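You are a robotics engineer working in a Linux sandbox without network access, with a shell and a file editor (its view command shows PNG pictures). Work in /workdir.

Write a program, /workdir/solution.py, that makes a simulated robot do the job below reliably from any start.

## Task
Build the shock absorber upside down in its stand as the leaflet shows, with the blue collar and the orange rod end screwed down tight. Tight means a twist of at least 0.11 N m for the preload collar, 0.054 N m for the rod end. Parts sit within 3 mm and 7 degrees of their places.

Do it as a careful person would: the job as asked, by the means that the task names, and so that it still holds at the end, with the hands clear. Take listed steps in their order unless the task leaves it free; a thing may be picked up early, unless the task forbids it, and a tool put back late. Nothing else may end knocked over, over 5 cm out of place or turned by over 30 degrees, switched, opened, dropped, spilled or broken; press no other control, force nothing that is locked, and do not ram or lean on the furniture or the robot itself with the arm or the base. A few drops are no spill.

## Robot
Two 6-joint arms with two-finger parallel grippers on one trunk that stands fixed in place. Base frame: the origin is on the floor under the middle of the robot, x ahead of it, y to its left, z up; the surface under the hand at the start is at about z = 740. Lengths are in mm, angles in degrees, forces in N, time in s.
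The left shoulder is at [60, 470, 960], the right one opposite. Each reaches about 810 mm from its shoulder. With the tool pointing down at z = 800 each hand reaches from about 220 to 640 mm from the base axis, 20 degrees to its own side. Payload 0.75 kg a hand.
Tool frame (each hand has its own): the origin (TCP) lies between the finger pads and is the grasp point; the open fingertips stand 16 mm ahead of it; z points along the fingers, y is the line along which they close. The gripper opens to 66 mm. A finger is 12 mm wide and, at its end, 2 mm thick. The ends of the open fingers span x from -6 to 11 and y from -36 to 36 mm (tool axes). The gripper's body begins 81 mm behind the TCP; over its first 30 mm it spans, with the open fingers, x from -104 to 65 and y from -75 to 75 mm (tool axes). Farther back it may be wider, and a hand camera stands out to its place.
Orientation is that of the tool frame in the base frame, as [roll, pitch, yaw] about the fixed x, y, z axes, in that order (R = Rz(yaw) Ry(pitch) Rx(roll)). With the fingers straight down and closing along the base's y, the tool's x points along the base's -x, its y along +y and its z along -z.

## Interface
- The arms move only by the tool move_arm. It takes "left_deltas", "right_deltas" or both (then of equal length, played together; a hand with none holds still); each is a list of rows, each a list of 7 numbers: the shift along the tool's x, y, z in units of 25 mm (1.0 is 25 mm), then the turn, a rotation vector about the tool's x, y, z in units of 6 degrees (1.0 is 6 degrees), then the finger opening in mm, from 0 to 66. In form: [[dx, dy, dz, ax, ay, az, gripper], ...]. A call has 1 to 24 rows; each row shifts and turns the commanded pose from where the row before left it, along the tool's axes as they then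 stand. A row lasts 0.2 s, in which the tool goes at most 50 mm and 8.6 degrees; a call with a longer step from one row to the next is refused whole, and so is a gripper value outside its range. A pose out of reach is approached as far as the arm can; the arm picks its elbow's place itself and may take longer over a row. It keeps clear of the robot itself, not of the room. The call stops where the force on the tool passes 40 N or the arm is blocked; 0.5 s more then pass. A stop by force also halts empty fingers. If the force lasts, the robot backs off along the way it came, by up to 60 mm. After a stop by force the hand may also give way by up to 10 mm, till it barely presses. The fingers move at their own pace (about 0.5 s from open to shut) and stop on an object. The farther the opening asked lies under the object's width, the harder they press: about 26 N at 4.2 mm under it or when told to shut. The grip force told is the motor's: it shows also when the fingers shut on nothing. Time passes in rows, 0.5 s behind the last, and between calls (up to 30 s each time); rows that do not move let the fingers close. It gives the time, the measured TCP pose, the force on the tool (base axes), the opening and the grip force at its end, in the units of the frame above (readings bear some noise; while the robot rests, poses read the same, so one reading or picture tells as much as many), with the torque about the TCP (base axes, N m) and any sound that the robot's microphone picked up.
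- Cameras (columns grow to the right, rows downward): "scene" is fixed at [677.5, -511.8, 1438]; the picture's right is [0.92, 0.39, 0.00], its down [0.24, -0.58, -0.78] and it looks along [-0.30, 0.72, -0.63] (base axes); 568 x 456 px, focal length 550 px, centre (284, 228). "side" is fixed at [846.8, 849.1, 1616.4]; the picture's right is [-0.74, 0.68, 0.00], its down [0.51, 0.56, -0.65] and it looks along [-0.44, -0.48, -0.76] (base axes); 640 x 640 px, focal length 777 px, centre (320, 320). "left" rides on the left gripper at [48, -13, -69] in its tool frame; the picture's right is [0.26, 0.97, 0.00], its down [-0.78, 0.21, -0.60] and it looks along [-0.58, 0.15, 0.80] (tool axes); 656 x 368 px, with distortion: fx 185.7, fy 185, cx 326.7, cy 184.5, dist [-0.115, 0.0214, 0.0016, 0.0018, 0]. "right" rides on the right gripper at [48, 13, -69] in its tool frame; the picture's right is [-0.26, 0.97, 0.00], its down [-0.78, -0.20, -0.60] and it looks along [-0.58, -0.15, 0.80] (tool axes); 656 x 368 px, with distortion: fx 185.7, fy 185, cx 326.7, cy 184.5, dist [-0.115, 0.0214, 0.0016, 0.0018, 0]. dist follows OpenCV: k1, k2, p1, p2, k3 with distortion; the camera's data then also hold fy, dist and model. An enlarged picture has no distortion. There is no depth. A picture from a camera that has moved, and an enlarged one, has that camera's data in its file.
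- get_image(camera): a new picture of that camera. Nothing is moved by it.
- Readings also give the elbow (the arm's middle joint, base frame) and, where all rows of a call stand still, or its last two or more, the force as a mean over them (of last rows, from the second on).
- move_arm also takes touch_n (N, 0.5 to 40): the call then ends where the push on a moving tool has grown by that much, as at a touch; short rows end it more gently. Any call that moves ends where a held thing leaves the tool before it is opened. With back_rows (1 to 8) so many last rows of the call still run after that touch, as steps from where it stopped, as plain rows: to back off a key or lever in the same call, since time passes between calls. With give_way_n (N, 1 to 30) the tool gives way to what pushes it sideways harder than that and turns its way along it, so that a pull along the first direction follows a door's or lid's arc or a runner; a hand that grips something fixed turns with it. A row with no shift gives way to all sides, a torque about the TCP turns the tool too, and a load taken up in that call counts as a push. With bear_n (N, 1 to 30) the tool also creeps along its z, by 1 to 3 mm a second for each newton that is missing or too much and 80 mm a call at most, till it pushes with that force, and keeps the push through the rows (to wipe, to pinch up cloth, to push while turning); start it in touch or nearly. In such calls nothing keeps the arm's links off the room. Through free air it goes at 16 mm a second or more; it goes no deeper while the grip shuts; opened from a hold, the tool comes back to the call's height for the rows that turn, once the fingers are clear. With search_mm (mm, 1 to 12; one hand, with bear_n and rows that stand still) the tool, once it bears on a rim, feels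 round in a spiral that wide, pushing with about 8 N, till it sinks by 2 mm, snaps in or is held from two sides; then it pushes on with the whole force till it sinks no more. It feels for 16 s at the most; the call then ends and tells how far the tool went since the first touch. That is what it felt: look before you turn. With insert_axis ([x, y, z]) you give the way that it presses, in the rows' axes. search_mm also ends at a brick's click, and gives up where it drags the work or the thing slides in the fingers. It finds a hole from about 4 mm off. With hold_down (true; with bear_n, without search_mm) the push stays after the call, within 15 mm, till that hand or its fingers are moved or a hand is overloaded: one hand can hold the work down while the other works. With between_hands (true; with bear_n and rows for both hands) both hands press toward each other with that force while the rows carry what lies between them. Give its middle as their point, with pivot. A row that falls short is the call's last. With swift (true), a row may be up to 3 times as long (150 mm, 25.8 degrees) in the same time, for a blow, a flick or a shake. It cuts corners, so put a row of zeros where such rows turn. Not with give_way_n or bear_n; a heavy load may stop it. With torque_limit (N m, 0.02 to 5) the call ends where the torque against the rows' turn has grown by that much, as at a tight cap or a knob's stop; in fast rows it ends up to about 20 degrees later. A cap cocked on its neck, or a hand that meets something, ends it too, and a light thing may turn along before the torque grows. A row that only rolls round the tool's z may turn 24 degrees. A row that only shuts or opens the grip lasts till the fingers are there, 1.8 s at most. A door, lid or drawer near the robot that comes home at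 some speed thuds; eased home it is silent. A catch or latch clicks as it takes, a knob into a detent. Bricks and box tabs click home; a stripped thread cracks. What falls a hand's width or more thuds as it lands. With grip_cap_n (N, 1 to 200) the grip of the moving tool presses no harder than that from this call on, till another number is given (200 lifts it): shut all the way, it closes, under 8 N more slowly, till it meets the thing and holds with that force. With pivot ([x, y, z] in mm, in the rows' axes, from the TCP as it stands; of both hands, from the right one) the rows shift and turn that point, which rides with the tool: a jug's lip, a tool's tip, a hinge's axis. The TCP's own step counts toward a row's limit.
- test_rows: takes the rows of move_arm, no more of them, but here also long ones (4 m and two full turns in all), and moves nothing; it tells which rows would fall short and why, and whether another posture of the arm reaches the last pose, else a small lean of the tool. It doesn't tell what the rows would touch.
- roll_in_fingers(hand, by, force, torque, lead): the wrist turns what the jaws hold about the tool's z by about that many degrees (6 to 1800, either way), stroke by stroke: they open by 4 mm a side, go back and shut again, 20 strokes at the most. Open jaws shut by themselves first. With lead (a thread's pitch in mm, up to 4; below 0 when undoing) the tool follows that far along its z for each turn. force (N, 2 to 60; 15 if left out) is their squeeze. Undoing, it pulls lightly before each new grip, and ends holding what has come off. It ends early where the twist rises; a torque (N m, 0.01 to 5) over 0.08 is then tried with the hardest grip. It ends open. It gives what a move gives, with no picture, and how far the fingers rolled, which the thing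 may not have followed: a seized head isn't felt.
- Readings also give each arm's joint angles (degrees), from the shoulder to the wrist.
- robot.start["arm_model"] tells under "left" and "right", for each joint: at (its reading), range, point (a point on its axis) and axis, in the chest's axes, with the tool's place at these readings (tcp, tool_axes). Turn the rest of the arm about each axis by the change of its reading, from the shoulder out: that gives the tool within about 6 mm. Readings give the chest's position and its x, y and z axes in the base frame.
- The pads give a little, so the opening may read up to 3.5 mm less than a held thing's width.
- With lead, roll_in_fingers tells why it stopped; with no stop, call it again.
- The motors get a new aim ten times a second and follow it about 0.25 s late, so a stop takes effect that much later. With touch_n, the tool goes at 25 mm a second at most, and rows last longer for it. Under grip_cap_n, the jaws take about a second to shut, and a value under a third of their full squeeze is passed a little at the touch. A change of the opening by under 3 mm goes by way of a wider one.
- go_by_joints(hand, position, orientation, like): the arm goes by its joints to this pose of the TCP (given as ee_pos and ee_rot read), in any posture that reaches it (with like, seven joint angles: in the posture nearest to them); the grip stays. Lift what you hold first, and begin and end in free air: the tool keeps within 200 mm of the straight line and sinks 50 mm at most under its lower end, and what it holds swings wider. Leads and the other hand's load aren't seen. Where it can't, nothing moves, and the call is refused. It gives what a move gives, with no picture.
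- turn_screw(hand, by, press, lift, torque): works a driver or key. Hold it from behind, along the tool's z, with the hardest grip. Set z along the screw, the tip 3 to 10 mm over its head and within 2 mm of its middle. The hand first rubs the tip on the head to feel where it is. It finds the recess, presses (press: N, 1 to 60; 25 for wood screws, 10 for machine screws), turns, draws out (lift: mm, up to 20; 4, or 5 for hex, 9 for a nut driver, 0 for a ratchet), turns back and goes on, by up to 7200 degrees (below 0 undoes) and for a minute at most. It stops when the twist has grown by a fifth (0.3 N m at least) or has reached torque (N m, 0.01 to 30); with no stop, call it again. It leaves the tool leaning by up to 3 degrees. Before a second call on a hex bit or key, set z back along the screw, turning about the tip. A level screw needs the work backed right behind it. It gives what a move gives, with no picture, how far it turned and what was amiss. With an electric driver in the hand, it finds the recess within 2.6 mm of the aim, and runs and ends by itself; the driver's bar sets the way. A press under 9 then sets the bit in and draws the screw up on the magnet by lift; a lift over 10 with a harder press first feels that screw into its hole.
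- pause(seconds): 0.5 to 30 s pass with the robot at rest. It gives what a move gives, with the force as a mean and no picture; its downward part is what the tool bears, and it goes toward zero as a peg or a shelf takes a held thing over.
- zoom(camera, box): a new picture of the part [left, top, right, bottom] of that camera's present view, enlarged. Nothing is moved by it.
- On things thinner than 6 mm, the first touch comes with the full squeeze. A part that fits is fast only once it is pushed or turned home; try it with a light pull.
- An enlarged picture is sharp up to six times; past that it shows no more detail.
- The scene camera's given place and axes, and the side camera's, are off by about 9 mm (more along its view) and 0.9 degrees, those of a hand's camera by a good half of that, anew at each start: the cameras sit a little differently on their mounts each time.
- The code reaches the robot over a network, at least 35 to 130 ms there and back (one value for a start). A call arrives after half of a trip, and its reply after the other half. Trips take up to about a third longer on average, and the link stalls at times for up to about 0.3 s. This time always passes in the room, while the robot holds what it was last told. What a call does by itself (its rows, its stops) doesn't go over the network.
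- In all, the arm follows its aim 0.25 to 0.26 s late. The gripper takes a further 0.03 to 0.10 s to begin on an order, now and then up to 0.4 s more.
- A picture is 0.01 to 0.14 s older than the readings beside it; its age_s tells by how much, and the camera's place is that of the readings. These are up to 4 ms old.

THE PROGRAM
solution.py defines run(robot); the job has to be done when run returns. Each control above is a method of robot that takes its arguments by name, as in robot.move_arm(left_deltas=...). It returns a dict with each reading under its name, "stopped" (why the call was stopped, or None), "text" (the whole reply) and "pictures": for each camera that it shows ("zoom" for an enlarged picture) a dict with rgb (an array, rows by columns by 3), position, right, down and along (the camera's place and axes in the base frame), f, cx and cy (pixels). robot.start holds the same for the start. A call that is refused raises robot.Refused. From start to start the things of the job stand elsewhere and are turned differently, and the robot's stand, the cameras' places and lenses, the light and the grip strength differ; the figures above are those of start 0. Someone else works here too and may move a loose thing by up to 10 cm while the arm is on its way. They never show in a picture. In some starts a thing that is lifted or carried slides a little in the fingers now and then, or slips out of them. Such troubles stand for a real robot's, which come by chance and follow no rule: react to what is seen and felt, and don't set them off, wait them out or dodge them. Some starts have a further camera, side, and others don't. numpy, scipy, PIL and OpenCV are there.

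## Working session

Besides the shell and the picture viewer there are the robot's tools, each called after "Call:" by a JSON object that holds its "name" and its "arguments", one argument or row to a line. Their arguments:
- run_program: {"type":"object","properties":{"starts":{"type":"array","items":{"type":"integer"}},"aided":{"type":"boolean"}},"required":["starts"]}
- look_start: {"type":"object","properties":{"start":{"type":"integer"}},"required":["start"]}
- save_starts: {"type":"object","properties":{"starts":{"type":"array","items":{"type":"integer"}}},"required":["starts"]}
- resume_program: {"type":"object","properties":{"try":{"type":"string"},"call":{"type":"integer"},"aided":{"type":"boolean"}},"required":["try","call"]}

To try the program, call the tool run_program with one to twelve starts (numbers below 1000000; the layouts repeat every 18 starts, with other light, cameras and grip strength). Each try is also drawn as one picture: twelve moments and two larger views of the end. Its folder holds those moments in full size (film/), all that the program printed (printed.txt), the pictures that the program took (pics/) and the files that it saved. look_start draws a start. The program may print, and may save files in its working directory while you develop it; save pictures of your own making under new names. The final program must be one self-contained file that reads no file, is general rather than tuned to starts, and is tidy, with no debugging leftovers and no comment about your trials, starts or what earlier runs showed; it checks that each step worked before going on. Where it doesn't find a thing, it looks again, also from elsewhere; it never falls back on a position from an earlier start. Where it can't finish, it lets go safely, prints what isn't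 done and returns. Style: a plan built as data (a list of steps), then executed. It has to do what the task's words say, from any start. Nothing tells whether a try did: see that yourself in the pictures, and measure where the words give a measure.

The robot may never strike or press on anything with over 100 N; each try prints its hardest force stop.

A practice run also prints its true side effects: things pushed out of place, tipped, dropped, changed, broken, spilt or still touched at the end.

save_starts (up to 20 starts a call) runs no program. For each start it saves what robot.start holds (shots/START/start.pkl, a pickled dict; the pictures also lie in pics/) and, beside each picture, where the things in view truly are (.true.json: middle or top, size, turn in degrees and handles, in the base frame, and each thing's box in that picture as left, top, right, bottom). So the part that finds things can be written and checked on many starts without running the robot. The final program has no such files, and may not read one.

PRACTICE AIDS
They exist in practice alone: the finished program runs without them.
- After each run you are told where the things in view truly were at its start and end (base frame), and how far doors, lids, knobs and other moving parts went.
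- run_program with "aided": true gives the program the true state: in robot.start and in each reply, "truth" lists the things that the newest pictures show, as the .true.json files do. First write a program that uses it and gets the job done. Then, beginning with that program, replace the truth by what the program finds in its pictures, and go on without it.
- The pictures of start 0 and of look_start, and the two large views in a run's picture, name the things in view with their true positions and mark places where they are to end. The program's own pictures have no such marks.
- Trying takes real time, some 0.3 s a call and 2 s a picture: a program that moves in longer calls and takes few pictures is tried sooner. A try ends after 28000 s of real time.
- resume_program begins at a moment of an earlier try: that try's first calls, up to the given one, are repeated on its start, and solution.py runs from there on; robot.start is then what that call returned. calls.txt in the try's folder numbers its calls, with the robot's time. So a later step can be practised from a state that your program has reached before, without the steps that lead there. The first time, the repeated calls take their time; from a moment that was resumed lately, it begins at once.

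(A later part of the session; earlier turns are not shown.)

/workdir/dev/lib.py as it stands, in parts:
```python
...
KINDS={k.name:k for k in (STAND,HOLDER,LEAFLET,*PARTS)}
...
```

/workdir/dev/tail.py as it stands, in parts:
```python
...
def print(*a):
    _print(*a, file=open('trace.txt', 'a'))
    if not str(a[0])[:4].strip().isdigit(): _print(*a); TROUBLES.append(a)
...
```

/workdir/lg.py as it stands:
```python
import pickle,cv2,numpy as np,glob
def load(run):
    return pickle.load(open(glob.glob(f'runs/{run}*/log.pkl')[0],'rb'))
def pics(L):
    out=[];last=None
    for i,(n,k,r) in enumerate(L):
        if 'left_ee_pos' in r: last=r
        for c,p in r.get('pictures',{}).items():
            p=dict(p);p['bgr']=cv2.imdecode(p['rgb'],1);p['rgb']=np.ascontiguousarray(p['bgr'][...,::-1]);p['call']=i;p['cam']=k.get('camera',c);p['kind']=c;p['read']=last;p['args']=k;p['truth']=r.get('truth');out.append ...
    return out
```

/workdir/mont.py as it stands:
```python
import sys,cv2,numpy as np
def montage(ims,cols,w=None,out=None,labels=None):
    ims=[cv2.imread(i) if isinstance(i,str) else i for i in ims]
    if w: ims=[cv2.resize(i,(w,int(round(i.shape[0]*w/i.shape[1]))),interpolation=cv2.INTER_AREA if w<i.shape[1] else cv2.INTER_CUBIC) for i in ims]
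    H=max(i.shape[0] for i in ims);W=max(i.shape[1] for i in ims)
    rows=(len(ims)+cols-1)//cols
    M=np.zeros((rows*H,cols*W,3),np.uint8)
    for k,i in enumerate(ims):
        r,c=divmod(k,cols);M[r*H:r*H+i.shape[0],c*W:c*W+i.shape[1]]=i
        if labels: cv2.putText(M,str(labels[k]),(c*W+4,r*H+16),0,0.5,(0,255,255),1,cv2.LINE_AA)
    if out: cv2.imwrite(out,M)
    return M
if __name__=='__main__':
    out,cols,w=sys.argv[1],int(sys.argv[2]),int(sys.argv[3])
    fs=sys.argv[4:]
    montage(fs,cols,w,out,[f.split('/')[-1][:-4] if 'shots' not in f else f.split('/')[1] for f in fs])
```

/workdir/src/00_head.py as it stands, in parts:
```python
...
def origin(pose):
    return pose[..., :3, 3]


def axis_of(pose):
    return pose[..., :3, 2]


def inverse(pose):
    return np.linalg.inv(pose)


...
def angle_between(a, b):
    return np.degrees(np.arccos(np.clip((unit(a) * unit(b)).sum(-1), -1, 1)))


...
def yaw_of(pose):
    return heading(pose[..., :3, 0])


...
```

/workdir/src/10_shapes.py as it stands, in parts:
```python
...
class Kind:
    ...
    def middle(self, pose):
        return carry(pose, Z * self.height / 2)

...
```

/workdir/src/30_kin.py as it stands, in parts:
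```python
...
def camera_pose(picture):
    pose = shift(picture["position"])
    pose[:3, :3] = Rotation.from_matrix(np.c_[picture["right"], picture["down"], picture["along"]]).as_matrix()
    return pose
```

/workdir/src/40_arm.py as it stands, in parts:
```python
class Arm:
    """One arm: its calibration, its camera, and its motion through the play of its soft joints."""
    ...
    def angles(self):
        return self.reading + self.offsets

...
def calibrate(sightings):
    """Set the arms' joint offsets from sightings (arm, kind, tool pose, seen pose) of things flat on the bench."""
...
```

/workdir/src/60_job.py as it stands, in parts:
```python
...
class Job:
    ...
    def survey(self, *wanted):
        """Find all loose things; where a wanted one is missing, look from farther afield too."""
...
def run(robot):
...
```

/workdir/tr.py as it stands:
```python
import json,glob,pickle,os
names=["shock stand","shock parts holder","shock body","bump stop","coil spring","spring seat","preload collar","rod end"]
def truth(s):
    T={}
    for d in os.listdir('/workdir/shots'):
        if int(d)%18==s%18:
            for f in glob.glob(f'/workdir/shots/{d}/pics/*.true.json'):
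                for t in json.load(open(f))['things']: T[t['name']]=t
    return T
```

```bash
cd /workdir; cat dev/scene.py dev/lib.py; ls runs/031_start139/pics | grep json | awk -F_ '{printf "%s ", $1}' | cut -c1-1500; echo; cat runs/031_start139/pics/008_zoom.json; grep zoom runs/031_start139/calls.txt | awk '{printf "%s ", $1}' | cut -c1-1500
```

```text
from lib import *
import tr
st=loadrun('023_start54')[0][2];st['pictures']={c:dict(p,rgb=cv2.imdecode(p['rgb'],1)) for c,p in st['pictures'].items()}
class R:
    start=st
    def get_image(s,camera): return st
LF={0:(343,601,-89),1:(421,516,-89),2:(442,505,-90),10:(393,585,-89),13:(400,423,-86)}
KN={STAND:'shock stand',HOLDER:'shock parts holder',LEAFLET:'leaflet'};KN.update({k:k.name for k in PARTS})
def desc(t):
    if not np.isfinite(t.cost): return 'inf'
    return f"{t.arm.hand[0]}{'' if t.direct else 'R'}{t.cost:.1f}(l{angle_between(axis_of(t.grip),-Z):.0f})"
def scene(s):
    T=tr.truth(s);B=Bench();A=[Arm(R(),h) for h in ('left','right')]
    for k,n in KN.items():
        t=T.get(n)
        if t is None and k is LEAFLET and s in LF: t=dict(centre=[*LF[s][:2],873],yaw=LF[s][2],tilt=0)
        if t is None: continue
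        Rm=turn(Z,t['yaw'])
        if t['tilt']>80: Rm=turn(Z,{1:15,8:90,11:85}[s])@turn(Y,90)
        B.places[k]=shift(np.array(t['centre'])+.3*Z)@Rm@shift(-Z*k.height/2)
    pts=[];room=np.minimum(B.CELLS[:,0]-min(t['centre'][0] for t in T.values())+30,100)
    for n,t in T.items():
        if n not in KN.values() and 'size' in t:
            l=carry(inverse(shift(t['centre'])@turn(Z,t['yaw'])),B.CELLS)[:,:2];d=norm(np.maximum(abs(l)-np.array(t['size'][:2])/2,0));room=np.minimum(room,d);c=B.CELLS[d==0][::3];pts+=[c+12*Z]+([c+42*Z] if t['size'][2]>20 else [])
    B.clutter=np.vstack(pts+[np.zeros((0,3))]);B.room=room;out=[];t0=time.time();B.builder=A[0];J=Job(R());J.bench=B;J.places=B.places;J.arms=A
    d=A[0].distance(origin(B.places[STAND]))
    if HOLDER not in B.places: B.places[HOLDER]=levelled(B.places[BODY]@shift([50,-32,0]))
    return J,B,A
import glob,sys,pickle,time,os
sys.path.insert(0,'/workdir')
for _f in sorted(glob.glob('/workdir/src/*.py')): exec(compile(open(_f).read(),_f,'exec'))
from lg import pics
from mont import montage
np.set_printoptions(precision=2,suppress=True,linewidth=200)
def loadrun(r): return pickle.load(open(sorted(glob.glob(f'/workdir/runs/{r}/log.pkl'))[-1],'rb'))
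def draw(bgr,view,items,gamma=.6,k=1,crop=None):
    im=(255*(bgr/255.)**gamma).astype(np.uint8)
    o=np.zeros(2)
    if crop is not None:
        c,h,n=crop;u=view.project(c);h=h*view.scale(c);k=n/(2*h);o=u+.5-h
        im=cv2.warpAffine(im,np.array([[k,0,(.5-o[0])*k-.5],[0,k,(.5-o[1])*k-.5]]),(n,n),flags=cv2.INTER_CUBIC)
    else: im=cv2.resize(im,None,fx=k,fy=k,interpolation=cv2.INTER_CUBIC)
    for shape,pose in items:
        tol=max(1.3,.25*view.scale(origin(pose)));e=view.edges(shape,pose,int(round(2.5*tol)));m=view.misses(e,pose)
        for u,mm,w in zip(view.project(carry(pose,e[0])),m,e[3]):
            x,y=((u+.5-o)*k).astype(int)
            if x>=0 and y>=0: im[y:y+1+(k>1.5),x:x+1+(k>1.5)]=(0,255,0) if abs(mm)<tol and w>.2 else (0,0,255)
    return im
def vec(T): return np.r_[origin(T),rotation_vector(T)]
def mk(x): return shift(x[:3])@turn(np.array(x[3:6]))
def nominal(start,h): return inverse(read_pose(start,h))@camera_pose(start['pictures'][h])
NAMES={'stand':'shock stand','holder':'shock parts holder','body':'shock body','collar':'preload collar','bump stop':'bump stop','spring':'coil spring','seat':'spring seat','rod end':'rod end'}
def survey_views(starts=(54,55,56,57,59,62,64,65,67),hands=('left',)):
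    C=pickle.load(open('/workdir/dev/cams.pkl','rb'))
    for s in starts:
        L=loadrun(f'023_start{s}')
        for h in hands:
            K=Linkage(L[0][2],h);M,x,n=C[s][h]
            for p in pics(L):
                if p['kind']=='zoom' and p['cam']==h:
                    T=K.pose(K.angles(read_pose(p['read'],h))+x);p['v']=View(p,T@M,[(fingers(p['read'][h+'_finger_gap']),T)]);p['T']=C[s]['T'];p['s']=s;p['tool']=T;yield p
def close_views(S):
    M,x=pickle.load(open('/workdir/dev/cal.pkl','rb'))[30];K=Linkage(loadrun('005_start30')[0][2],'left')
    for r,c in S.items():
        for p in pics(loadrun(f'{r:03d}_start30')):
            if p['call'] in c and p['kind']=='zoom':
                T=K.pose(K.angles(read_pose(p['read'],'left'))+x);p['v']=View(p,T@M,[(fingers(p['read']['left_finger_gap']),T)]);p['T']={t['name']:t for t in p['truth']};p['s']=r;p['tool']=T;yield p
def true_pose(p,n):
    t=p['T'].get(NAMES[n])
    return None if t is None else shift(np.array(t['centre'])-Z*t['size'][2]/2)@turn(Z,t['yaw'])
def bary(sh,pts):
    C=np.vstack([p.corners for p in sh]);o=np.cumsum([0]+[len(p.corners) for p in sh]);E=np.vstack([p.edges+k for k,p in zip(o,sh)]);a,b=C[E[:,0]],C[E[:,1]]
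    t=np.clip(((pts[:,None]-a)*(b-a)).sum(2)/(((b-a)**2).sum(1)+1e-12),0,1);d=norm(a+t[...,None]*(b-a)-pts[:,None]);k=d.argmin(1);return E[k],t[np.arange(len(k)),k][:,None]
def fit_shape(make,f0,fs,obs,slacks=(2,1.5,1,.7,.5,.4,.4)):
    """obs: list of [view,pose,spread]; returns params, poses"""
    f0=np.array(f0,float);f=f0.copy();X_=np.zeros((len(obs),6));n=len(f)
    pose=lambda i,x:obs[i][1]@mk(x*obs[i][2])
    for sl in slacks:
        sh=make(f);C0=np.vstack([p.corners for p in sh]);dC=np.array([(np.vstack([p.corners for p in make(f+.01*e)])-C0)/.01 for e in np.eye(n)]);fb=f.copy()
        O=[]
        for i,(v,P,sp) in enumerate(obs):
            w=int(max(2,round(sl*v.scale(origin(P)))));e=v.edges(sh,pose(i,X_[i]),w);O.append((e,w,*bary(sh,e[0])))
        for it in range(5):
            N=n+6*len(obs);H=np.diag(np.r_[1/np.array(fs,float)**2*np.ones(n),np.ones(N-n)]);g=H@np.r_[f-f0,X_.ravel()]
            for i,(e,w,E,t) in enumerate(O):
                def r(y):
                    C=C0+np.tensordot(y[:n]-fb,dC,1);return obs[i][0].misses([C[E[:,0]]*(1-t)+C[E[:,1]]*t,*e[1:]],pose(i,y[n:]))
                y=np.r_[f,X_[i]];r0=r(y);J=np.array([(r(y+1e-3*d)-r0)/1e-3 for d in np.eye(n+6)]).T;W=.36*e[3]**2/((.2*w)**2+r0**2);ix=np.r_[0:n,n+6*i:n+6*i+6]
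                H[np.ix_(ix,ix)]+=J.T@(W[:,None]*J);g[ix]+=J.T@(W*r0)
            d=-np.linalg.solve(H,g);f=f+d[:n];X_+=d[n:].reshape(-1,6)
    return f,[pose(i,X_[i]) for i in range(len(obs))]
KINDS={k.name:k for k in (STAND,HOLDER,LEAFLET,*PARTS)}
def view_at(L,call,blinds=None):
    r=L[call][2];p=dict(r['pictures']['zoom']);bgr=cv2.imdecode(p['rgb'],1);p['rgb']=bgr[...,::-1]
    if blinds is None:
        h=L[call][1]['camera'];gap=next(l[2][h+'_finger_gap'] for l in L[call::-1] if h+'_finger_gap' in l[2]);blinds=[(gap,r['tool'])]
    v=View(p,r['camera'],[(KINDS[n].shape if isinstance(n,str) else fingers(n),P) for n,P in blinds]);v.bgr=bgr;return v
def events(run): return pickle.load(open(f'/workdir/runs/{run}/ev.pkl','rb'))
def truth_at(L,call):
    T={}
    for l in L[:call+1]:
        for t in l[2].get('truth',[]): T[t['name']]=t
    return T
000 000 000 000 008 010 012 013 014 015 018 019 020 023 024 028 029 030 034 035 036 044 047 049 050 051 052 055 056 057 059 060 065 066 067 071 072 073 077 078 081 082 084 085 092 093 095 096 099 1001 1005 1007 1009 100 1019 1023 1029 1031 1033 1035 1047 104 1050 1057 1059 1061 1063 1071 1074 107 1086 1093 1095 1097 1106 1109 1113 1115 1117 1119 112 1130 1133 1142 1144 1146 1148 1157 1160 1168 1171 1173 1175 1186 1189 1200 1204 1206 1208 120 1218 1222 1226 1228 1230 1232 1240 1243 1247 1249 1251 1253 1264 1267 1274 1276 1278 1280 1291 1295 129 1301 1303 1305 1307 130 1317 1320 1331 1333 1335 1337 1346 1349 1356 1358 135 1360 1362 1373 1376 1385 1387 1389 1391 139 1402 1405 1416 1418 1420 1422 1431 1434 1443 1445 1447 144 1450 1460 1463 1467 1469 1471 1473 1482 1485 1489 1491 1493 1495 149 1504 1507 1519 1522 1524 1526 1536 1539 153 1543 1545 1547 1549 154 1560 1563 1570 1572 1574 1576 1586 1589 1595 1597 1599 1601 1611 1614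 1618 1621 1623 1625 1635 1638 1646 1648 1650 1652 1663 1666 166 1670 1672 1674 1676 1686 1689 1697 1700 1702 1704 1715 1718 1723 1725 1727 1729 1739 1742 1751 1753 1755 1757 1766 1769 1776 1778 1780 1782 1791 1794 1804 180 1813 1815 1817 1826 1829 1836 1838 1840 1842 1851 1854 1860 1864 1866 1868 1875 1878 1886 1888 1890 1892 1899 1902 1911 1916 1918 1920 192 1931 1934 1939 193 1941 1943 1945 1953 1956 195 1960 1962 1964 1966 1975 1978 1982 1984 1986 1988 198 1996 1999 2008 2010 2012 2014 2025 2028 2035 2037 2039 2041 2049 2052 2059 2061 2063 2065 2073 207

{"position": [366.2, 135.2, 1098.6], "right": [0.0112, 0.9978, -0.0665], "down": [0.6317, 0.0445, 0.7739], "along": [0.7751, -0.0508, -0.6298], "f": 455.6, "cx": 328.8, "cy": 254.4, "age_s": 0.02}6 8 10 11 12 13 15 16 17 19 20 23 24 25 28 29 30 36 38 40 41 42 43 45 46 47 49 50 53 54 55 58 59 60 63 64 66 67 69 70 75 76 78 79 81 82 85 88 92 99 106 107 111 115 119 124 127 128 139 152 162 163 165 168 180 187 189 192 193 194 200 219 224 225 228 231 232 250 251 265 266 276 277 291 296 301 302 314 317 320 323 325 327 329 339 342 346 348 350 353 369 372 383 385 387 390 391 392 400 415 423 424 428 431 436 438 440 443 444 445 450 469 474 475 481 484 488 490 492 495 510 513 519 521 523 527 528 529 534 539 544 545 548 551 562 564 566 568 577 580 586 588 590 592 603 606 615 617 619 621 631 634 647 649 651 653 663 666 674 676 678 680 688 691 695 697 699 701 708 711 716 725 727 729 740 743 749 754 756 758 767 770 775 777 779 781 791 794 798 800 802 804 814 817 821 823 825 827 836 839 842 845 847 849 858 861 869 871 873 875 885 888 897 899 901 903 912 915 919 921 923 925 934 937 943 947 949 951 961 964 970 972 974 976 988 991 998 1000 1002 1004 1012 1015 1026 1033 1035 1037 1046 1049 1053 1055 1057 1059 1070 1073 1082 1084 1086 1088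 1096 1099 1107 1110 1112 1114 1125 1128 1139 1143 1145 1147 1157 1160 1164 1166 1168 1170 1178 1181 1185 1187 1189 1191 1202 1205 1212 1214 1216 1218 1229 1232 1238 1240 1242 1244 1254 1257 1268 1270 1272 1274 1283 1286 1293 1295 1297 1299 1309 1312 1321 1323 1325 1327 1338 1341 1352 1354 1356 1358 1367 1370 1379 1381 1383 1385 1395 1398 1402 1404 1406 1408 1417 1420 1424 1426 1428 1430 1439 1442 1454 1457 1459 1461 1470 1473 1477 1479 1481 1483 1494 1497
```

```bash
cd /workdir; cat src/10_shapes.py
```

```text
# ------------------------------------------------------------------ shapes

class Piece:
    """A convex solid spanned between two rings of corners, in one colour.

    A piece without thickness is a mark on another one, such as a hole's mouth.
    """

    def __init__(self, lower, upper, colour=None):
        self.colour = colour
        self.corners = np.vstack([lower, upper])
        self.flat = np.allclose(lower, upper)
        self.middle = self.corners.mean(0)
        self.span = norm(self.corners - self.middle).max() + 1
        n = len(lower)
        this, following = np.arange(n), (np.arange(n) + 1) % n
        top = unit(np.cross(upper - upper.mean(0), upper[following] - upper.mean(0)).sum(0))
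        sides = unit(np.cross(lower[following] - lower, top if self.flat else upper - lower))
        self.normals = np.vstack([sides, -top, top])
        self.offsets = (self.normals * np.vstack([lower, lower[0], upper[0]])).sum(1)
        self.edges = np.vstack([np.c_[this, following], np.c_[this, following] + n,
                                np.c_[this, this + n]])
        self.faces = np.vstack([np.c_[this, np.full(n, n)], np.c_[this, np.full(n, n + 1)],
                                np.c_[this, (this - 1) % n]])

    def outline(self, eye):
        """The ends of the edges that bound the piece as seen from eye."""
        front = self.normals @ eye > self.offsets
        if self.flat:
            seen = (self.faces[:, 1] == len(front) - 1) & front[-1]
        else:
            seen = front[self.faces[:, 0]] != front[self.faces[:, 1]]
        return self.corners[self.edges[seen]]

    def hides(self, points, eye, margin=0.0):
        """Which points lie behind the piece, grown by margin, as seen from eye."""
        if self.flat:
            return np.zeros(len(points), bool)
        room = self.offsets + margin - points @ self.normals.T
        rate = unit(eye - points) @ self.normals.T + 1e-12
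        enter = np.where(rate < 0, room / rate, 0.0).max(1)
        leave = np.where(rate > 0, room / rate, np.inf).min(1)
        return np.minimum(leave, norm(eye - points)) > np.maximum(enter, 0) + 0.05


def circle(radius, z):
    a = np.linspace(0, 2 * np.pi, 40, endpoint=False)
    return np.c_[radius * np.cos(a), radius * np.sin(a), np.full(len(a), z)]


def rectangle(length, width, z, radius=0.0):
    arc = np.linspace(0, np.pi / 2, 6 if radius else 1)
    return np.array([[sx * (length / 2 - radius) + radius * np.cos(a + k * np.pi / 2),
                      sy * (width / 2 - radius) + radius * np.sin(a + k * np.pi / 2), z]
                     for k, (sx, sy) in enumerate([(1, 1), (-1, 1), (-1, -1), (1, -1)])
                     for a in arc])


def cone(z0, z1, r0, r1, colour=None, at=np.eye(4)):
    return Piece(carry(at, circle(r0, z0)), carry(at, circle(r1, z1)), colour)


def drum(z0, z1, radius, colour=None, at=np.eye(4)):
    return cone(z0, z1, radius, radius, colour, at)


def hole(z, radius, at=np.eye(4)):
    return drum(z, z, radius, None, at)


def slab(z0, z1, length, width, colour=None, radius=0.0, at=np.eye(4)):
    return Piece(carry(at, rectangle(length, width, z0, radius)),
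                 carry(at, rectangle(length, width, z1, radius)), colour)


def tag(profile, thickness, colour):
    """A flat piece standing in the x-z plane; profile lists (z, half width) from below."""
    z, half = np.transpose(profile)
    ring = np.c_[np.r_[half, -half[::-1]], np.zeros(2 * len(z)), np.r_[z, z[::-1]]]
    return Piece(ring + Y * thickness / 2, ring - Y * thickness / 2, colour)


# A finger's cross-sections: z, middle x, half width, inner and outer face beyond half the opening.
FINGER = np.array([[-45.0, -1.56, 21.82, 5.75, 28.22], [15.81, 3.23, 4.99, -0.05, 1.66]])
PAD_Z = 12.0                    # how far ahead of the TCP things are gripped


def fingers(gap):
    """The two fingers, in the tool's frame."""
    rings = [rectangle(2 * half, outer - inner, z) + [x, (gap + inner + outer) / 2, 0]
             for z, x, half, inner, outer in FINGER]
    return [Piece(*rings, "dark"), Piece(*(ring[::-1] * [1, -1, 1] for ring in rings), "dark")]


def gripper(gap):
    """The whole hand, in the tool's frame: fingers, their roots, rail, motor, camera and wrist."""
    roots = [slab(-75, -45, 66, 30, at=shift(Y * side * (gap / 2 + 20))) for side in (-1, 1)]
    return fingers(gap) + roots + [slab(-100, -75, 74, 154), slab(-138, -90, 76, 54, at=shift(X * -68)),
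                                   slab(-100, -55, 36, 64, at=shift(X * 48)), slab(-225, -100, 70, 70)]


@dataclass(frozen=True, eq=False)
class Kind:
    """A thing of the job. Its origin is the middle of its foot, z is up when it is in its place."""

    name: str
    shape: list
    radius: float
    height: float
    colour: str                 # the patch by which it is spotted: colour, middle and radius
    patch: tuple
    patch_radius: float
    contrast: float = 0.9       # the likeness to expect of it
    yaws: tuple = (0,)          # the ways to try it standing
    lying: tuple = ()           # the ways to try it lying
    reversible: bool = False    # whether both ends are alike
    rolls: tuple = (0,)         # the sides on which it may lie

    def corners(self):
        return np.vstack([piece.corners for piece in self.shape])

    def middle(self, pose):
        return carry(pose, Z * self.height / 2)

    def may_lean(self):
        """Whether it is flat enough to rest aslant on an edge."""
        return self.height < self.radius < 20

    def attitudes(self, aslant=False):
        """The ways in which it may rest on the plane z = 0, with its middle over the origin."""
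        poses = [turn(Z, yaw) for yaw in self.yaws]
        poses += [turn(Z, yaw) @ turn(X, 90) @ turn(Z, roll) for yaw, roll in product(self.lying, self.rolls)]
        if aslant and self.may_lean():
            poses += [turn(Z, yaw) @ turn(X, 22) for yaw in range(0, 360, 45)] + [FLIP]
        return [shift(-np.r_[self.middle(pose)[:2], carry(pose, self.corners())[:, 2].min()]) @ pose
                for pose in poses]


FLIP, DOWN = turn(X, 180), turn(Y, 180)
PAGE = shift(Y * -94) @ turn(X, 62)

STAND = Kind("stand", [slab(1.5, 12.8, 95.7, 71.8, "dark", 8), slab(12.8, 12.8, 95.7, 71.8, None, 8),
                       slab(14, 30, 30.9, 24.9, "blue"), slab(30, 30, 30.9, 24.9)],
             57, 30, "blue", (0, 0, 22), 14, 0.45, tuple(range(0, 180, 10)))
HOLDER = Kind("holder", [slab(0, 6, 176, 116, "grey", 2), slab(6, 21, 25.7, 19.5, at=shift([-50, 32.2, 0])),
                         drum(6, 14.8, 9.5, at=shift([8.4, 32.2, 0])), drum(6, 12, 1.5, at=shift([56.4, -30, 0]))],
              105, 21, "red", (-50, 32.2, 26), 10, 0.06, tuple(range(0, 360, 4)))
LEAFLET = Kind("leaflet", [slab(-3, 0, 420, 297, at=PAGE @ shift(Y * 154)),
                           slab(0.2, 0.2, 92.4, 70.6, "dark", 8, PAGE @ shift([99.8, 42.6, 0])),
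                           slab(0.3, 0.3, 15.7, 8.7, "orange", 0, PAGE @ shift([99.8, 42.6, 0]))],
               230, 265, "orange", carry(PAGE, [99.8, 42.6, 0]), 7, 0.4, tuple(range(-150, -20, 10)))
TAB = [slab(0.5, 15, 14, 7.8, "red")] + [hole(3.95, 2.75, shift(Z * 5.6) @ turn(X, side)) for side in (-90, 90)]
DAMPER = [drum(15, 24.4, 12, "red"), drum(24.4, 65.6, 10.05), cone(65.6, 70.7, 10.05, 6.55), hole(70.7, 6.55),
          drum(70.7, 113.6, 2), cone(113.6, 115, 2, 0.7)]
BODY = Kind("shock body", TAB + DAMPER, 12, 115, "red", (0, 0, 18), 10, 0.45, (0, 90), tuple(range(0, 360, 15)))
COLLAR = Kind("preload collar", [drum(0.1, 8.9, 15.95, "blue"), hole(8.9, 10.4), hole(-0.1, 10.4, FLIP)],
              16, 9, "blue", (0, 0, 5), 18, 0.7, (0,), tuple(range(0, 180, 30)), True)
BUMP_STOP = Kind("bump stop", [drum(0.7, 9.8, 7.03, "cream"), hole(9.8, 7.03), hole(10, 2.3),
                               hole(-0.7, 7.03, FLIP), hole(-0.5, 2.3, FLIP)],
                 7, 10.5, "cream", (0, 0, 5), 7, 0.6, (0,), tuple(range(0, 180, 30)), True)
SPRING = Kind("coil spring", [drum(0.85, 63.15, 12.7, "yellow"), hole(63.15, 11.1), hole(-0.85, 11.1, FLIP)],
              13, 64, "yellow", (0, 0, 34), 18, 0.55, (0,), tuple(range(0, 180, 15)), True)
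SEAT = Kind("spring seat", [drum(0, 4, 9.1, "dark"), drum(4, 11.5, 14.4, "dark"), hole(11.5, 14.4), hole(11.8, 2.9),
                            hole(0, 9.1, FLIP), hole(0, 2.8, FLIP)],
            14.4, 12, "dark", (0, 0, 7), 14, 0.35, (0,), tuple(range(0, 360, 30)))
ROD_END = Kind("rod end", [drum(0, 8.5, 6, "orange"),
                           tag([(8.5, 5.8), (15, 7.8), (21, 7.9), (24, 7.05), (26.6, 4.9)], 7.7, "orange"),
                           hole(3.85, 3.4, shift(Z * 18.4) @ turn(X, 90)),
                           hole(3.85, 3.4, shift(Z * 18.4) @ turn(X, -90))],
               8, 26.6, "orange", (0, 0, 15), 9, 0.5, tuple(range(0, 180, 30)), tuple(range(0, 360, 30)),
               rolls=(0, 90))
PARTS = (BODY, COLLAR, BUMP_STOP, SPRING, SEAT, ROD_END)


@dataclass(frozen=True)
class Handling:
    """How a thing is gripped and where it goes."""

    widths: tuple               # across its x and y where it is gripped
    hold: float                 # height over its foot at which the pads take it
    level: float                # height of its foot over the bench when it is in its place
    caught: float               # height over its place below which it can no longer fall off
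    lean: int                   # how far the hand may lean while it puts the thing there
    rights: float = 0.0         # the tilt from which it safely rights itself when set down
    pad_x: float = 3.0          # where across the pads its axis goes
    thread: float = 0.0         # length of its thread
    pitch: float = 0.0
    twist: float = 0.0          # N m with which it is pulled tight, well over what the task asks
    press: float = 0.0          # N with which the stand is held down meanwhile

    def is_round(self):
        return self.widths[0] == self.widths[1]

    def grips(self, lean, shallower=0.0):
        """The tool's poses in the thing's frame, from each side on which it can be gripped."""
        sides = np.arange(0, 360, 15 if self.is_round() else 90)
        return shift(Z * self.hold) @ turn(Z, sides) @ turn(Y, lean) @ DOWN @ shift(-self.pad() - Z * shallower)

    def winding(self):
        """The angle by which it has to be screwed."""
        return 360 * self.thread / self.pitch

    def pad(self):
        return np.array([self.pad_x, 0, PAD_Z])

    def opening(self):
        return max(self.widths) + 14

    def width(self, grip):
        return np.where(abs(grip[..., 0, 1]) > 0.7, *self.widths)


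HANDLING = {
    STAND: Handling((32, 26), 23, 0, 0, 20),
    BODY: Handling((20, 20), 50, 15, 5, 35),
    COLLAR: Handling((32, 32), 5.5, 40.8, 34, 20, 30, pad_x=2.0, thread=3, pitch=1, twist=0.25, press=15),
    BUMP_STOP: Handling((14, 14), 6, 86.3, 36, 20, 20),
    SPRING: Handling((26, 26), 48, 49.5, 25, 20),
    SEAT: Handling((29, 29), 7, 109.3, 13, 20, 30),
    ROD_END: Handling((16, 8), 16.5, 122.5, 5.5, 0, 10, pad_x=0.5, thread=3, pitch=0.5, twist=0.14, press=7),
}
```

Call:
{"name": "save_starts", "arguments": {
  "starts": [139,147]
}}

```text
shots/139: start.pkl, pics/000_scene.true.json, pics/000_right.true.json, pics/000_left.true.json, pics/000_side.true.json
shots/147: start.pkl, pics/000_scene.true.json, pics/000_right.true.json, pics/000_left.true.json, pics/000_side.true.json
```

```bash
cd /workdir; cat src/20_vision.py; cat dev/mont.py
```

```text
# ------------------------------------------------------------------ vision

def ramp(value, low, high):
    return np.clip((value - low) / (high - low), 0, 1)


def sample(image, pixels):
    return cv2.remap(image, pixels.astype(np.float32), None, cv2.INTER_LINEAR, borderMode=cv2.BORDER_REPLICATE)


# Colours by log(red / green), log(green / blue) and lightness, all against the table's.
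COLOURS = {
    "blue": lambda r, y, light: ramp(-r - y, 0.25, 0.55),
    "red": lambda r, y, light: ramp(r - abs(y), 0.2, 0.5),
    "orange": lambda r, y, light: ramp(r, 0.25, 0.45) * ramp(y, 0.15, 0.35),
    "yellow": lambda r, y, light: ramp(y - 2 * abs(r), 0.06, 0.2),
    "cream": lambda r, y, light: (np.interp(y, [0.02, 0.1, 0.22, 0.35], [0, 1, 1, 0])
                                  * ramp(abs(r - 0.04), 0.16, 0.08) * ramp(light, 0.15, 0.3)),
    "bench": lambda r, y, light: ramp(light, 0.4, 0.55) * ramp(abs(r) + abs(y), 0.3, 0.2),
    "dark": lambda r, y, light: ramp(-np.log(light), 0, 2) * ramp(abs(r + y), 0.6, 0.3),
    "grey": lambda r, y, light: ramp(-np.log(light), 0, 2) * ramp(abs(r + y), 0.6, 0.3) * ramp(light, 0.25, 0.4),
}


class View:
    """An enlarged picture, with its camera's pose and the blinds (shape, pose) that hide part of it."""

    def __init__(self, picture, camera, blinds=()):
        self.camera = camera
        self.blinds = list(blinds)
        self.focal = picture["f"]
        self.centre = np.array([picture["cx"], picture["cy"]]) - 0.5
        rgb = picture["rgb"].astype(np.float32) + 6
        self.size = np.array(rgb.shape[1::-1])
        soft = cv2.GaussianBlur(rgb, (0, 0), 1.2)
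        white = self._white(soft[::4, ::4].reshape(-1, 3))
        self.plain = cv2.GaussianBlur(rgb, (0, 0), 0.8) / white
        self.tones = np.sqrt(self.plain)
        red, green, blue = np.moveaxis(np.log(soft / white), 2, 0)
        self._hues = red - green, green - blue, (soft / white).mean(2)
        self._colours = {}

    @staticmethod
    def _white(pixels):
        """The colour of the table, taken from the light and nearly grey pixels."""
        tint = pixels.max(1) / pixels.min(1)
        grey = pixels[tint <= max(1.3, np.percentile(tint, 20))]
        light = grey.mean(1)
        level = np.percentile(light, 80)
        plain = grey[(light > 0.6 * level) & (grey.max(1) < 252)]
        cast = np.median(unit(plain if len(plain) > 50 else grey), 0)
        return (cast / cast.mean() * level).astype(np.float32)

    def behind(self, blinds):
        """The same view with further blinds."""
        view = copy(self)
        view.blinds = self.blinds + list(blinds)
        return view

    def colour(self, name):
        """How much each pixel has the named colour, from 0 to 1."""
        if name not in self._colours:
            image = COLOURS[name](*self._hues).astype(np.float32)
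            if name == "yellow":  # close the gaps between the spring's coils
                width = int(self.focal / 60) * 2 + 1
                disc = cv2.getStructuringElement(cv2.MORPH_ELLIPSE, (width, width))
                image = cv2.morphologyEx(image, cv2.MORPH_CLOSE, disc)
            self._colours[name] = image
        return self._colours[name]

    def project(self, points):
        local = (points - origin(self.camera)) @ self.camera[:3, :3]
        return local[..., :2] / np.maximum(local[..., 2:], 1) * self.focal + self.centre

    def scale(self, point):
        """Pixels per mm at a point."""
        return self.focal / max((point - origin(self.camera)) @ axis_of(self.camera), 30)

    def point(self, pixels, height):
        """The points at this height that the pixels show."""
        flat = (pixels - self.centre) / self.focal
        rays = flat @ self.camera[:3, :2].T + axis_of(self.camera)
        return origin(self.camera) + rays * (height - origin(self.camera)[2]) / np.minimum(rays[..., 2:], -1e-3)

    def patches(self, colour, radius, height):
        """The points at this height where a patch of a colour shows, the clearest first."""
        small = cv2.resize(self.colour(colour), None, fx=0.25, fy=0.25, interpolation=cv2.INTER_AREA)
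        size = radius * self.scale(self.point(self.size / 2, height)) / 4
        peaks = cv2.GaussianBlur(small, (0, 0), 0.65 * size) - cv2.GaussianBlur(small, (0, 0), 1.4 * size)
        rows, columns = np.nonzero((peaks == maximum_filter(peaks, int(size) + 3)) & (peaks > 0.05))
        order = np.argsort(-peaks[rows, columns])
        points = self.point(np.c_[columns, rows][order] * 4 + 1.5, height)
        return points[self.shows(points)]

    def shows(self, points):
        pixels = self.project(points)
        seen = ((pixels > 3) & (pixels < self.size - 4)).all(1)
        for shape, pose in self.blinds:
            back = inverse(pose)
            local, eye = carry(back, points), carry(back, origin(self.camera))
            rays = unit(local - eye)
            for piece in shape:
                near = seen & ((rays @ (piece.middle - eye)) ** 2 > norm(piece.middle - eye) ** 2 - piece.span ** 2)
                if near.any():
                    seen[near] = ~piece.hides(local[near], eye, 0.4)
        return seen

    def outline(self, shape, pose, spacing=3.0):
        """For each piece, samples of its visible outline: own points, pixels and outward normals."""
        eye = carry(inverse(pose), origin(self.camera))
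        for piece in shape:
            ends = piece.outline(eye)
            if not len(ends):
                continue
            span = np.diff(self.project(carry(pose, ends)), axis=1)[:, 0]
            total = np.r_[0, np.cumsum(np.minimum(norm(span), 1000))]
            at = np.arange(spacing / 2, total[-1], spacing)
            k = np.searchsorted(total, at) - 1
            share = ((at - total[k]) / np.diff(total)[k])[:, None]
            points = ends[k, 0] * (1 - share) + ends[k, 1] * share
            seen = self.shows(carry(pose, points))
            for other in shape:
                if other is not piece:
                    seen &= ~other.hides(points, eye)
            if seen.any():
                pixels = self.project(carry(pose, points[seen]))
                normals = unit(span[k[seen], ::-1]) * [1, -1]
                outward = ((pixels - self.project(carry(pose, piece.middle))) * normals).sum(1)
                yield piece, points[seen], pixels, normals * np.sign(outward)[:, None]

    def likeness(self, shape, pose, shifts, reach=2.0):
        """For each shift of a pose, how much more the shape's colours show inside its outline than outside."""
        total, count = np.zeros(len(shifts)), 6
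        scale = self.scale(origin(pose))
        for piece, points, _, normals in self.outline(shape, pose, max(3.0, scale * reach / 2)):
            if piece.colour:
                pixels = self.project(carry(pose, points) + shifts[:, None])
                for step in np.array([-1.5, -1.0, -0.5, 0.5, 1.0, 1.5]) * reach * scale:
                    total -= np.sign(step) * sample(self.colour(piece.colour), pixels + step * normals).sum(1) / 3
                count += len(points)
        return total / count

    def boldness(self, shape, pose, shifts):
        """For each shift of a pose, the share of the shape's outline across which the picture changes."""
        _, points, _, normals = zip(*self.outline(shape, pose, 6.0), (None, np.zeros((1, 3)), None, np.zeros((1, 2))))
        pixels = self.project(carry(pose, np.vstack(points)) + shifts[:, None])
        across = np.vstack(normals) * 0.5 * self.scale(origin(pose))
        steps = [norm(sample(self.tones, pixels + step) - sample(self.tones, pixels - step))
                 for step in (across, across[:, ::-1] * [1, -1])]
        return ramp(steps[0] - steps[1], 0, 0.2).mean(1)

    def edges(self, shape, pose, window):
        """Seek the picture's edge across each sample of a shape's outline.

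        Gives the samples in the shape's frame, and for each its normal in the
        picture, the edge's pixel, how clear that edge is, and its say in a
        vote, in which a small piece counts for more than its length.
        """
        steps = np.arange(-window - 2, window + 3)
        found = [(np.zeros((0, 3)), np.zeros((0, 2)), np.zeros((0, 2)), np.zeros(0), np.zeros(0))]
        for piece, points, pixels, normals in self.outline(shape, pose):
            lines = pixels[:, None] + steps[:, None] * normals[:, None]
            along = normals[:, None, ::-1] * [1, -1]

            def slope(image):
                profile = sum(sample(image, lines + side * along) for side in (-1, 0, 1))
                return (profile[:, :-2] - profile[:, 2:]) / 3

            contrast, clarity = norm(slope(self.plain)), norm(slope(self.tones))
            fading = slope(self.colour(piece.colour)) if piece.colour else np.zeros(clarity.shape)
            contrast, clarity = (np.hypot(each, 0.15 * np.maximum(fading, 0)) for each in (contrast, clarity))
            appeal = (np.minimum(clarity, 0.15) + 0.1 * clarity) * (1 + np.clip(6 * fading, -0.7, 2))
            peak = (contrast[:, 1:-1] >= contrast[:, :-2]) & (contrast[:, 1:-1] >= contrast[:, 2:])
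            best = np.argmax(peak * appeal[:, 1:-1] * np.exp(-0.5 * (steps[2:-2] / window) ** 2), 1)
            rows = np.arange(len(best))
            a, b, c = (contrast[rows, best + i] for i in range(3))
            offset = steps[best + 2] + 0.5 * np.clip((a - c) / (a - 2 * b + c - 1e-9), -1, 1)
            weights = peak[rows, best] * ramp(clarity[rows, best + 1], 0.02, 0.08)
            say = np.full(len(points), (len(points) + 10) ** -0.5)
            found.append((points, normals, pixels + offset[:, None] * normals, weights, say))
        return [np.concatenate(column) for column in zip(*found)]

    def misses(self, edges, pose):
        """By how many pixels the samples of a shape at pose miss their edges."""
        points, normals, pixels = edges[:3]
        return ((self.project(carry(pose, points)) - pixels) * normals).sum(1)

    def agreement(self, shape, pose):
        """The share of a shape's visible outline that the picture bears out."""
        tolerance = max(1.3, 0.35 * self.scale(origin(pose)))
        edges = self.edges(shape, pose, int(round(2.5 * tolerance)))
        borne_out = ramp(abs(self.misses(edges, pose)), 1.6 * tolerance, 0.4 * tolerance) * ramp(edges[3], 0, 0.3)
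        return borne_out @ edges[4] / (edges[4].sum() + 0.5)


def softened(misses, scale):
    """Residuals under a Cauchy loss."""
    return np.sign(misses) * np.sqrt(np.log1p((misses / scale) ** 2))


def fit(sights, pose, spread, about, slack=2.0):
    """Fit a pose to sights (view, shape), starting up to slack mm off.

    spread tells how far pose may be off, along and around the axes of the frame about.
    """
    rest = inverse(about) @ pose

    def moved(x):
        step = np.eye(4)
        step[:3, 3] = (x * spread)[:3]
        step[:3, :3] = cv2.Rodrigues(np.radians(x * spread)[3:])[0]
        return about @ step @ rest

    def residuals(x):
        now = moved(x)
        return np.concatenate([x] + [0.6 * edges[3] * softened(view.misses(edges, now), 0.2 * window)
                                     for view, edges, window in matches])

    x = np.zeros(6)
    for stage in np.linspace(1, 0, 6):
        matches = []
        for view, shape in sights:
            window = int(round(2.4 * max(1.5, slack * view.scale(origin(pose)) / 2.4) ** stage))
            matches.append((view, view.edges(shape, moved(x), window), window))
        x = least_squares(residuals, x, method="lm", max_nfev=60).x
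    return moved(x)


def grid(*ranges):
    return np.array(list(product(*ranges)), float)


def ranked(findings):
    """Pairs of a score and a pose, the best first."""
    return sorted(findings, key=lambda finding: -finding[0])


def on_bench(point):
    return 150 < point[0] < 680 and abs(point[1]) < 700


def merit(view, kind, pose, palest):
    """From 0 to 1, how surely a picture shows a thing at this pose.

    Where the outline is clear, glare may leave as little of its colour as the share palest.
    """
    likeness = view.likeness(kind.shape, pose, np.zeros((1, 3)), 1.2)[0] / kind.contrast
    agreement = view.agreement(kind.shape, pose)
    return agreement * ramp(likeness, 0.1, np.interp(agreement, [0.48, 0.68], [0.85, palest]))


def spot(view, kind, allowed=on_bench):
    """The best (merit, pose) for a thing that rests on the bench, anywhere in a picture."""
    reach = np.clip(kind.radius / 5, 1.5, 3.0)
    shifts = grid(range(-4, 5), range(-4, 5), [0]) * reach
    guesses = []
    for patch in [p for p in view.patches(kind.colour, kind.patch_radius, TABLE + kind.patch[2]) if allowed(p)][:7]:
        tried = []
        for pose in kind.attitudes():
            middle = carry(pose, kind.patch)
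            pose = shift(view.point(view.project(patch), TABLE + 2 + middle[2]) - middle) @ pose
            likeness = view.likeness(kind.shape, pose, shifts, reach)
            tried.append((likeness.max() / kind.contrast, shift(shifts[likeness.argmax()]) @ pose))
        guesses += [(min(likeness, 1) - 0.05 * rank, pose) for rank, (likeness, pose) in enumerate(ranked(tried))]
    guesses = ranked(guesses)
    likely = [pose for likeness, pose in guesses[:6] if likeness > max(0.25, 0.55 * guesses[0][0])]
    tilt = 12 if kind.may_lean() else 3
    sure, pose = refine(view, kind, likely, np.array([8, 8, 4, tilt, tilt, 10]), 1.5 * reach, palest=0.85)
    coloured = np.vstack([piece.corners for piece in kind.shape if piece.colour])
    return sure and sure * ramp(view.shows(carry(pose, coloured)).mean(), 0.2, 0.7), pose


def refine(view, kind, guesses, spread, slack=2.0, shifts=np.zeros((1, 3)), axes=np.eye(4), palest=0.35):
    """The best (merit, pose) to be had from these guesses, each first shifted to where its colours are."""
    found = [(0.0, None)]
    for pose in guesses:
        likeness = view.likeness(kind.shape, pose, shifts) / kind.contrast - 0.003 * norm(shifts)
        pose = shift(shifts[likeness.argmax()]) @ pose
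        about = shift(kind.middle(pose) - origin(axes)) @ axes
        pose = fit([(view, kind.shape)], pose, spread, about, slack)
        found.append((merit(view, kind, pose, palest), pose))
    return ranked(found)[0]

cat: dev/mont.py: No such file or directory
```

```bash
cd /workdir/dev; export OMP_NUM_THREADS=1 OPENBLAS_NUM_THREADS=1; cat > rp.py <<'EOF'
# replay of an unaided run's pictures: calibrate + survey, gives a Job
from lib import *
import json,re
class RP:
    Refused=KeyboardInterrupt
    def __init__(s,run):
        s.start=pickle.load(open(f"/workdir/shots/{run.split('start')[1]}/start.pkl",'rb'))
        s.files=sorted(glob.glob(f'/workdir/runs/{run}/pics/*_zoom.json'),key=lambda f:int(os.path.basename(f).split('_')[0]));s.i=0
        s.calls=[int(l.split()[0]) for l in open(f'/workdir/runs/{run}/calls.txt') if 'zoom' in l]
    def pic(s,i):
        p=json.load(open(s.files[i]));p['rgb']=cv2.imread(s.files[i][:-4]+'png')[...,::-1];return p
    def at(s,call): s.i=s.calls.index(call)
    def zoom(s,camera,box):
        p=s.pic(s.i);s.i+=1;a=s.J.arms[camera=='right'];a.reading=a.linkage.angles(camera_pose(p)@inverse(a.told_mount));s.last=p;return {'pictures':{'zoom':p}}
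def _grip(s,o): s.opening=o;s.gap=o
def _travel(s,a,g): a.gap=a.opening
def prepare(run):
    r=RP(run);J=r.J=Job(r);Arm.grip=_grip;Job.travel=_travel;f=f'/workdir/runs/{run}/rp.pkl'
    if not os.path.exists(f):
        J.calibrate();J.survey();B=J.bench
        pickle.dump(([(a.mount,a.offsets) for a in J.arms],{k.name:p for k,p in B.places.items()},B.room,B.clutter,r.i),open(f,'wb'))
    A,P,J.bench.room,J.bench.clutter,r.i=pickle.load(open(f,'rb'))
    for a,(m,o) in zip(J.arms,A): a.mount,a.offsets=m,o
    J.places.update({KINDS[n]:p for n,p in P.items()});J.bench.builder=J.arms[0]
    return r,J,J.bench
if __name__=='__main__':
    r,J,B=prepare(sys.argv[1]);print(r.calls[r.i],[a.offsets for a in J.arms])
    for k,p in B.places.items(): print(k.name,k.middle(p),yaw_of(p))
EOF
(python rp.py 031_start139 & python rp.py 031_start147; wait); cat ../mont.py
```

```text
83 [array([ 1.79, -1.26,  2.1 , -4.2 , -0.76,  0.48]), array([ 0.77,  0.3 , -0.14, -1.15, -0.33, -2.62])]
stand [372.67 118.43 755.  ] 62.51009027009613
holder [ 364.25 -127.32  750.5 ] -80.00476512901243
leaflet [356.06 453.01 872.5 ] -88.49479315664071
shock body [389.84 -71.63 803.5 ] -2.067318919830589
coil spring [385.71  18.03 772.  ] 53.14235042327953
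preload collar [ 310.25 -205.37  748.51] -170.54868381736324
rod end [249.65  13.49 753.3 ] 59.08407140630135
spring seat [465.88 -81.76 746.  ] -80.86435977061275
bump stop [457.83  -0.42 745.25] -76.58129152118113
import sys,cv2,numpy as np
def montage(ims,cols,w=None,out=None,labels=None):
    ims=[cv2.imread(i) if isinstance(i,str) else i for i in ims]
    if w: ims=[cv2.resize(i,(w,int(round(i.shape[0]*w/i.shape[1]))),interpolation=cv2.INTER_AREA if w<i.shape[1] else cv2.INTER_CUBIC) for i in ims]
    H=max(i.shape[0] for i in ims);W=max(i.shape[1] for i in ims)
    rows=(len(ims)+cols-1)//cols
    M=np.zeros((rows*H,cols*W,3),np.uint8)
    for k,i in enumerate(ims):
        r,c=divmod(k,cols);M[r*H:r*H+i.shape[0],c*W:c*W+i.shape[1]]=i
        if labels: cv2.putText(M,str(labels[k]),(c*W+4,r*H+16),0,0.5,(0,255,255),1,cv2.LINE_AA)
    if out: cv2.imwrite(out,M)
    return M
if __name__=='__main__':
    out,cols,w=sys.argv[1],int(sys.argv[2]),int(sys.argv[3])
    fs=sys.argv[4:]
    montage(fs,cols,w,out,[f.split('/')[-1][:-4] if 'shots' not in f else f.split('/')[1] for f in fs])Traceback (most recent call last):
  File "/workdir/dev/rp.py", line 27, in <module>
    r,J,B=prepare(sys.argv[1]);print(r.calls[r.i],[a.offsets for a in J.arms])
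          ~~~~~~~^^^^^^^^^^^^^
  File "/workdir/dev/rp.py", line 20, in prepare
    J.calibrate();J.survey();B=J.bench
                  ~~~~~~~~^^
  File "/workdir/src/60_job.py", line 98, in survey
    raise Trouble("cannot find the " + ", ".join(kind.name for kind in missing))
lib.Trouble: cannot find the bump stop
```

```bash
cd /workdir/dev; export OMP_NUM_THREADS=1 OPENBLAS_NUM_THREADS=1; cat > r1.py <<'EOF'
from rp import *
r=RP(sys.argv[1]);J=r.J=Job(r);print(len(r.files),len(r.calls))
a=J.arms[0]
for i in eval(sys.argv[2]):
    p=json.load(open(r.files[i]));T=camera_pose(p)@inverse(a.told_mount);print(i,r.calls[i],os.path.basename(r.files[i]),origin(T).round(),round(angle_between(axis_of(T),-Z)),round(yaw_of(T)),p['f'])
EOF
python r1.py 031_start139 "list(range(0,44))+list(range(126,175))"
```

```text
502 502
0 6 008_zoom.json [ 431.  131. 1043.] 15 165 455.6
1 8 010_zoom.json [ 431.  131. 1044.] 15 165 455.6
2 10 012_zoom.json [ 431.  131. 1044.] 15 165 455.6
3 11 013_zoom.json [ 431.  131. 1044.] 15 165 270.0
4 12 014_zoom.json [ 431.  131. 1044.] 15 165 497.0
5 13 015_zoom.json [ 431.  131. 1044.] 15 165 484.4
6 15 018_zoom.json [ 379.  111. 1046.] 5 165 270.0
7 16 019_zoom.json [ 379.  111. 1046.] 5 165 566.0
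8 17 020_zoom.json [ 379.  111. 1046.] 5 165 513.9
9 19 023_zoom.json [ 300.  149. 1048.] 1 165 270.0
10 20 024_zoom.json [ 300.  149. 1048.] 1 165 590.9
11 23 028_zoom.json [ 390.   96. 1044.] 0 -150 270.0
12 24 029_zoom.json [ 390.   96. 1044.] 0 -150 527.1
13 25 030_zoom.json [ 390.   96. 1044.] 0 -150 480.7
14 28 034_zoom.json [ 442.  169. 1044.] 0 80 270.0
15 29 035_zoom.json [ 442.  169. 1044.] 0 80 603.8
16 30 036_zoom.json [ 442.  169. 1044.] 0 80 610.4
17 36 044_zoom.json [ 431. -126. 1040.] 14 165 455.6
18 38 047_zoom.json [ 431. -126. 1041.] 14 165 455.6
19 40 049_zoom.json [ 432. -125. 1041.] 15 165 455.6
20 41 050_zoom.json [ 432. -125. 1041.] 15 165 270.0
21 42 051_zoom.json [ 432. -125. 1041.] 15 165 493.6
22 43 052_zoom.json [ 432. -125. 1041.] 15 165 499.6
23 45 055_zoom.json [ 382. -109. 1045.] 5 165 270.0
24 46 056_zoom.json [ 382. -109. 1045.] 5 165 555.3
25 47 057_zoom.json [ 382. -109. 1045.] 5 165 554.1
26 49 059_zoom.json [ 301. -148. 1047.] 1 165 270.0
27 50 060_zoom.json [ 301. -148. 1047.] 1 165 603.0
28 53 065_zoom.json [ 390.  -93. 1044.] 1 120 270.0
29 54 066_zoom.json [ 390.  -93. 1044.] 1 120 497.5
30 55 067_zoom.json [ 391.  -93. 1044.] 1 120 576.5
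31 58 071_zoom.json [ 441. -171. 1044.] 0 -110 270.0
32 59 072_zoom.json [ 441. -171. 1044.] 0 -110 611.2
33 60 073_zoom.json [ 441. -171. 1044.] 0 -110 552.8
34 63 077_zoom.json [ 297. -141. 1049.] 3 166 318.8
35 64 078_zoom.json [ 297. -140. 1049.] 3 166 321.8
36 66 081_zoom.json [ 381.  -99. 1043.] 5 166 318.8
37 67 082_zoom.json [ 381.  -99. 1044.] 5 166 321.8
38 69 084_zoom.json [ 430. -120. 1047.] 16 164 318.8
39 70 085_zoom.json [ 430. -120. 1047.] 16 164 321.8
40 75 092_zoom.json [ 304.  156. 1042.] 4 164 318.8
41 76 093_zoom.json [ 304.  156. 1042.] 4 164 321.8
42 78 095_zoom.json [ 380.  119. 1042.] 6 164 318.8
43 79 096_zoom.json [ 380.  119. 1042.] 6 164 321.8
126 488 535_zoom.json [ 504. -313.  759.] 2 172 604.5
127 490 537_zoom.json [ 504. -315.  759.] 2 172 606.7
128 492 539_zoom.json [ 502. -316.  792.] 2 172 606.7
129 495 543_zoom.json [278.  38. 786.] 4 -120 606.7
130 510 558_zoom.json [311.  25. 839.] 15 164 572.6
131 513 562_zoom.json [300.  29. 787.] 14 167 595.9
132 519 568_zoom.json [293.  31. 756.] 15 167 595.9
133 521 570_zoom.json [292.  32. 755.] 15 167 607.4
134 523 572_zoom.json [292.  33. 784.] 15 167 608.2
135 527 576_zoom.json [435.  37. 907.] 16 -13 608.2
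136 528 577_zoom.json [435.  37. 907.] 16 -13 575.2
137 529 578_zoom.json [435.  37. 907.] 16 -13 579.1
138 534 583_zoom.json [455.  33. 887.] 16 -13 608.2
139 539 588_zoom.json [455.  33. 865.] 16 -13 608.2
140 544 594_zoom.json [440.  41. 923.] 4 -16 546.1
141 545 595_zoom.json [440.  41. 923.] 4 -16 564.1
142 548 598_zoom.json [332.   4. 855.] 4 163 579.1
143 551 601_zoom.json [329.   5. 800.] 7 168 598.0
144 562 612_zoom.json [334.   4. 768.] 7 165 607.4
145 564 614_zoom.json [334.   4. 768.] 7 165 607.4
146 566 616_zoom.json [334.   4. 801.] 7 166 608.2
147 568 618_zoom.json [322.  23. 800.] 5 118 609.0
148 577 628_zoom.json [324.  24. 861.] 3 118 575.8
149 580 631_zoom.json [318.  23. 801.] 3 117 594.4
150 586 637_zoom.json [318.  26. 767.] 3 118 609.7
151 588 639_zoom.json [317.  26. 767.] 3 118 609.0
152 590 641_zoom.json [319.  25. 799.] 3 118 609.7
153 592 643_zoom.json [317.  29. 797.] 3 118 609.7
154 603 654_zoom.json [318.  27. 860.] 3 118 576.5
155 606 657_zoom.json [317.  28. 797.] 3 119 595.1
156 615 667_zoom.json [317.  29. 768.] 3 118 609.0
157 617 669_zoom.json [317.  29. 769.] 3 118 609.0
158 619 671_zoom.json [318.  28. 805.] 3 118 608.2
159 621 673_zoom.json [318.  25. 801.] 3 119 608.2
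160 631 683_zoom.json [319.  28. 857.] 3 118 576.5
161 634 686_zoom.json [319.  26. 800.] 3 119 595.9
162 647 699_zoom.json [318.  27. 768.] 3 119 609.0
163 649 701_zoom.json [318.  27. 769.] 3 119 608.2
164 651 703_zoom.json [316.  29. 800.] 3 119 609.0
165 653 705_zoom.json [317.  28. 800.] 3 119 609.0
166 663 716_zoom.json [318.  27. 861.] 3 118 576.5
167 666 719_zoom.json [316.  27. 802.] 3 119 595.9
168 674 727_zoom.json [317.  28. 768.] 3 118 609.0
169 676 729_zoom.json [317.  27. 769.] 3 118 609.0
170 678 731_zoom.json [316.  27. 802.] 3 118 609.0
171 680 733_zoom.json [319.  28. 803.] 3 118 609.0
172 688 741_zoom.json [318.  27. 860.] 3 118 576.5
173 691 744_zoom.json [317.  29. 797.] 3 118 598.0
174 695 748_zoom.json [316.  28. 768.] 3 118 608.2
```

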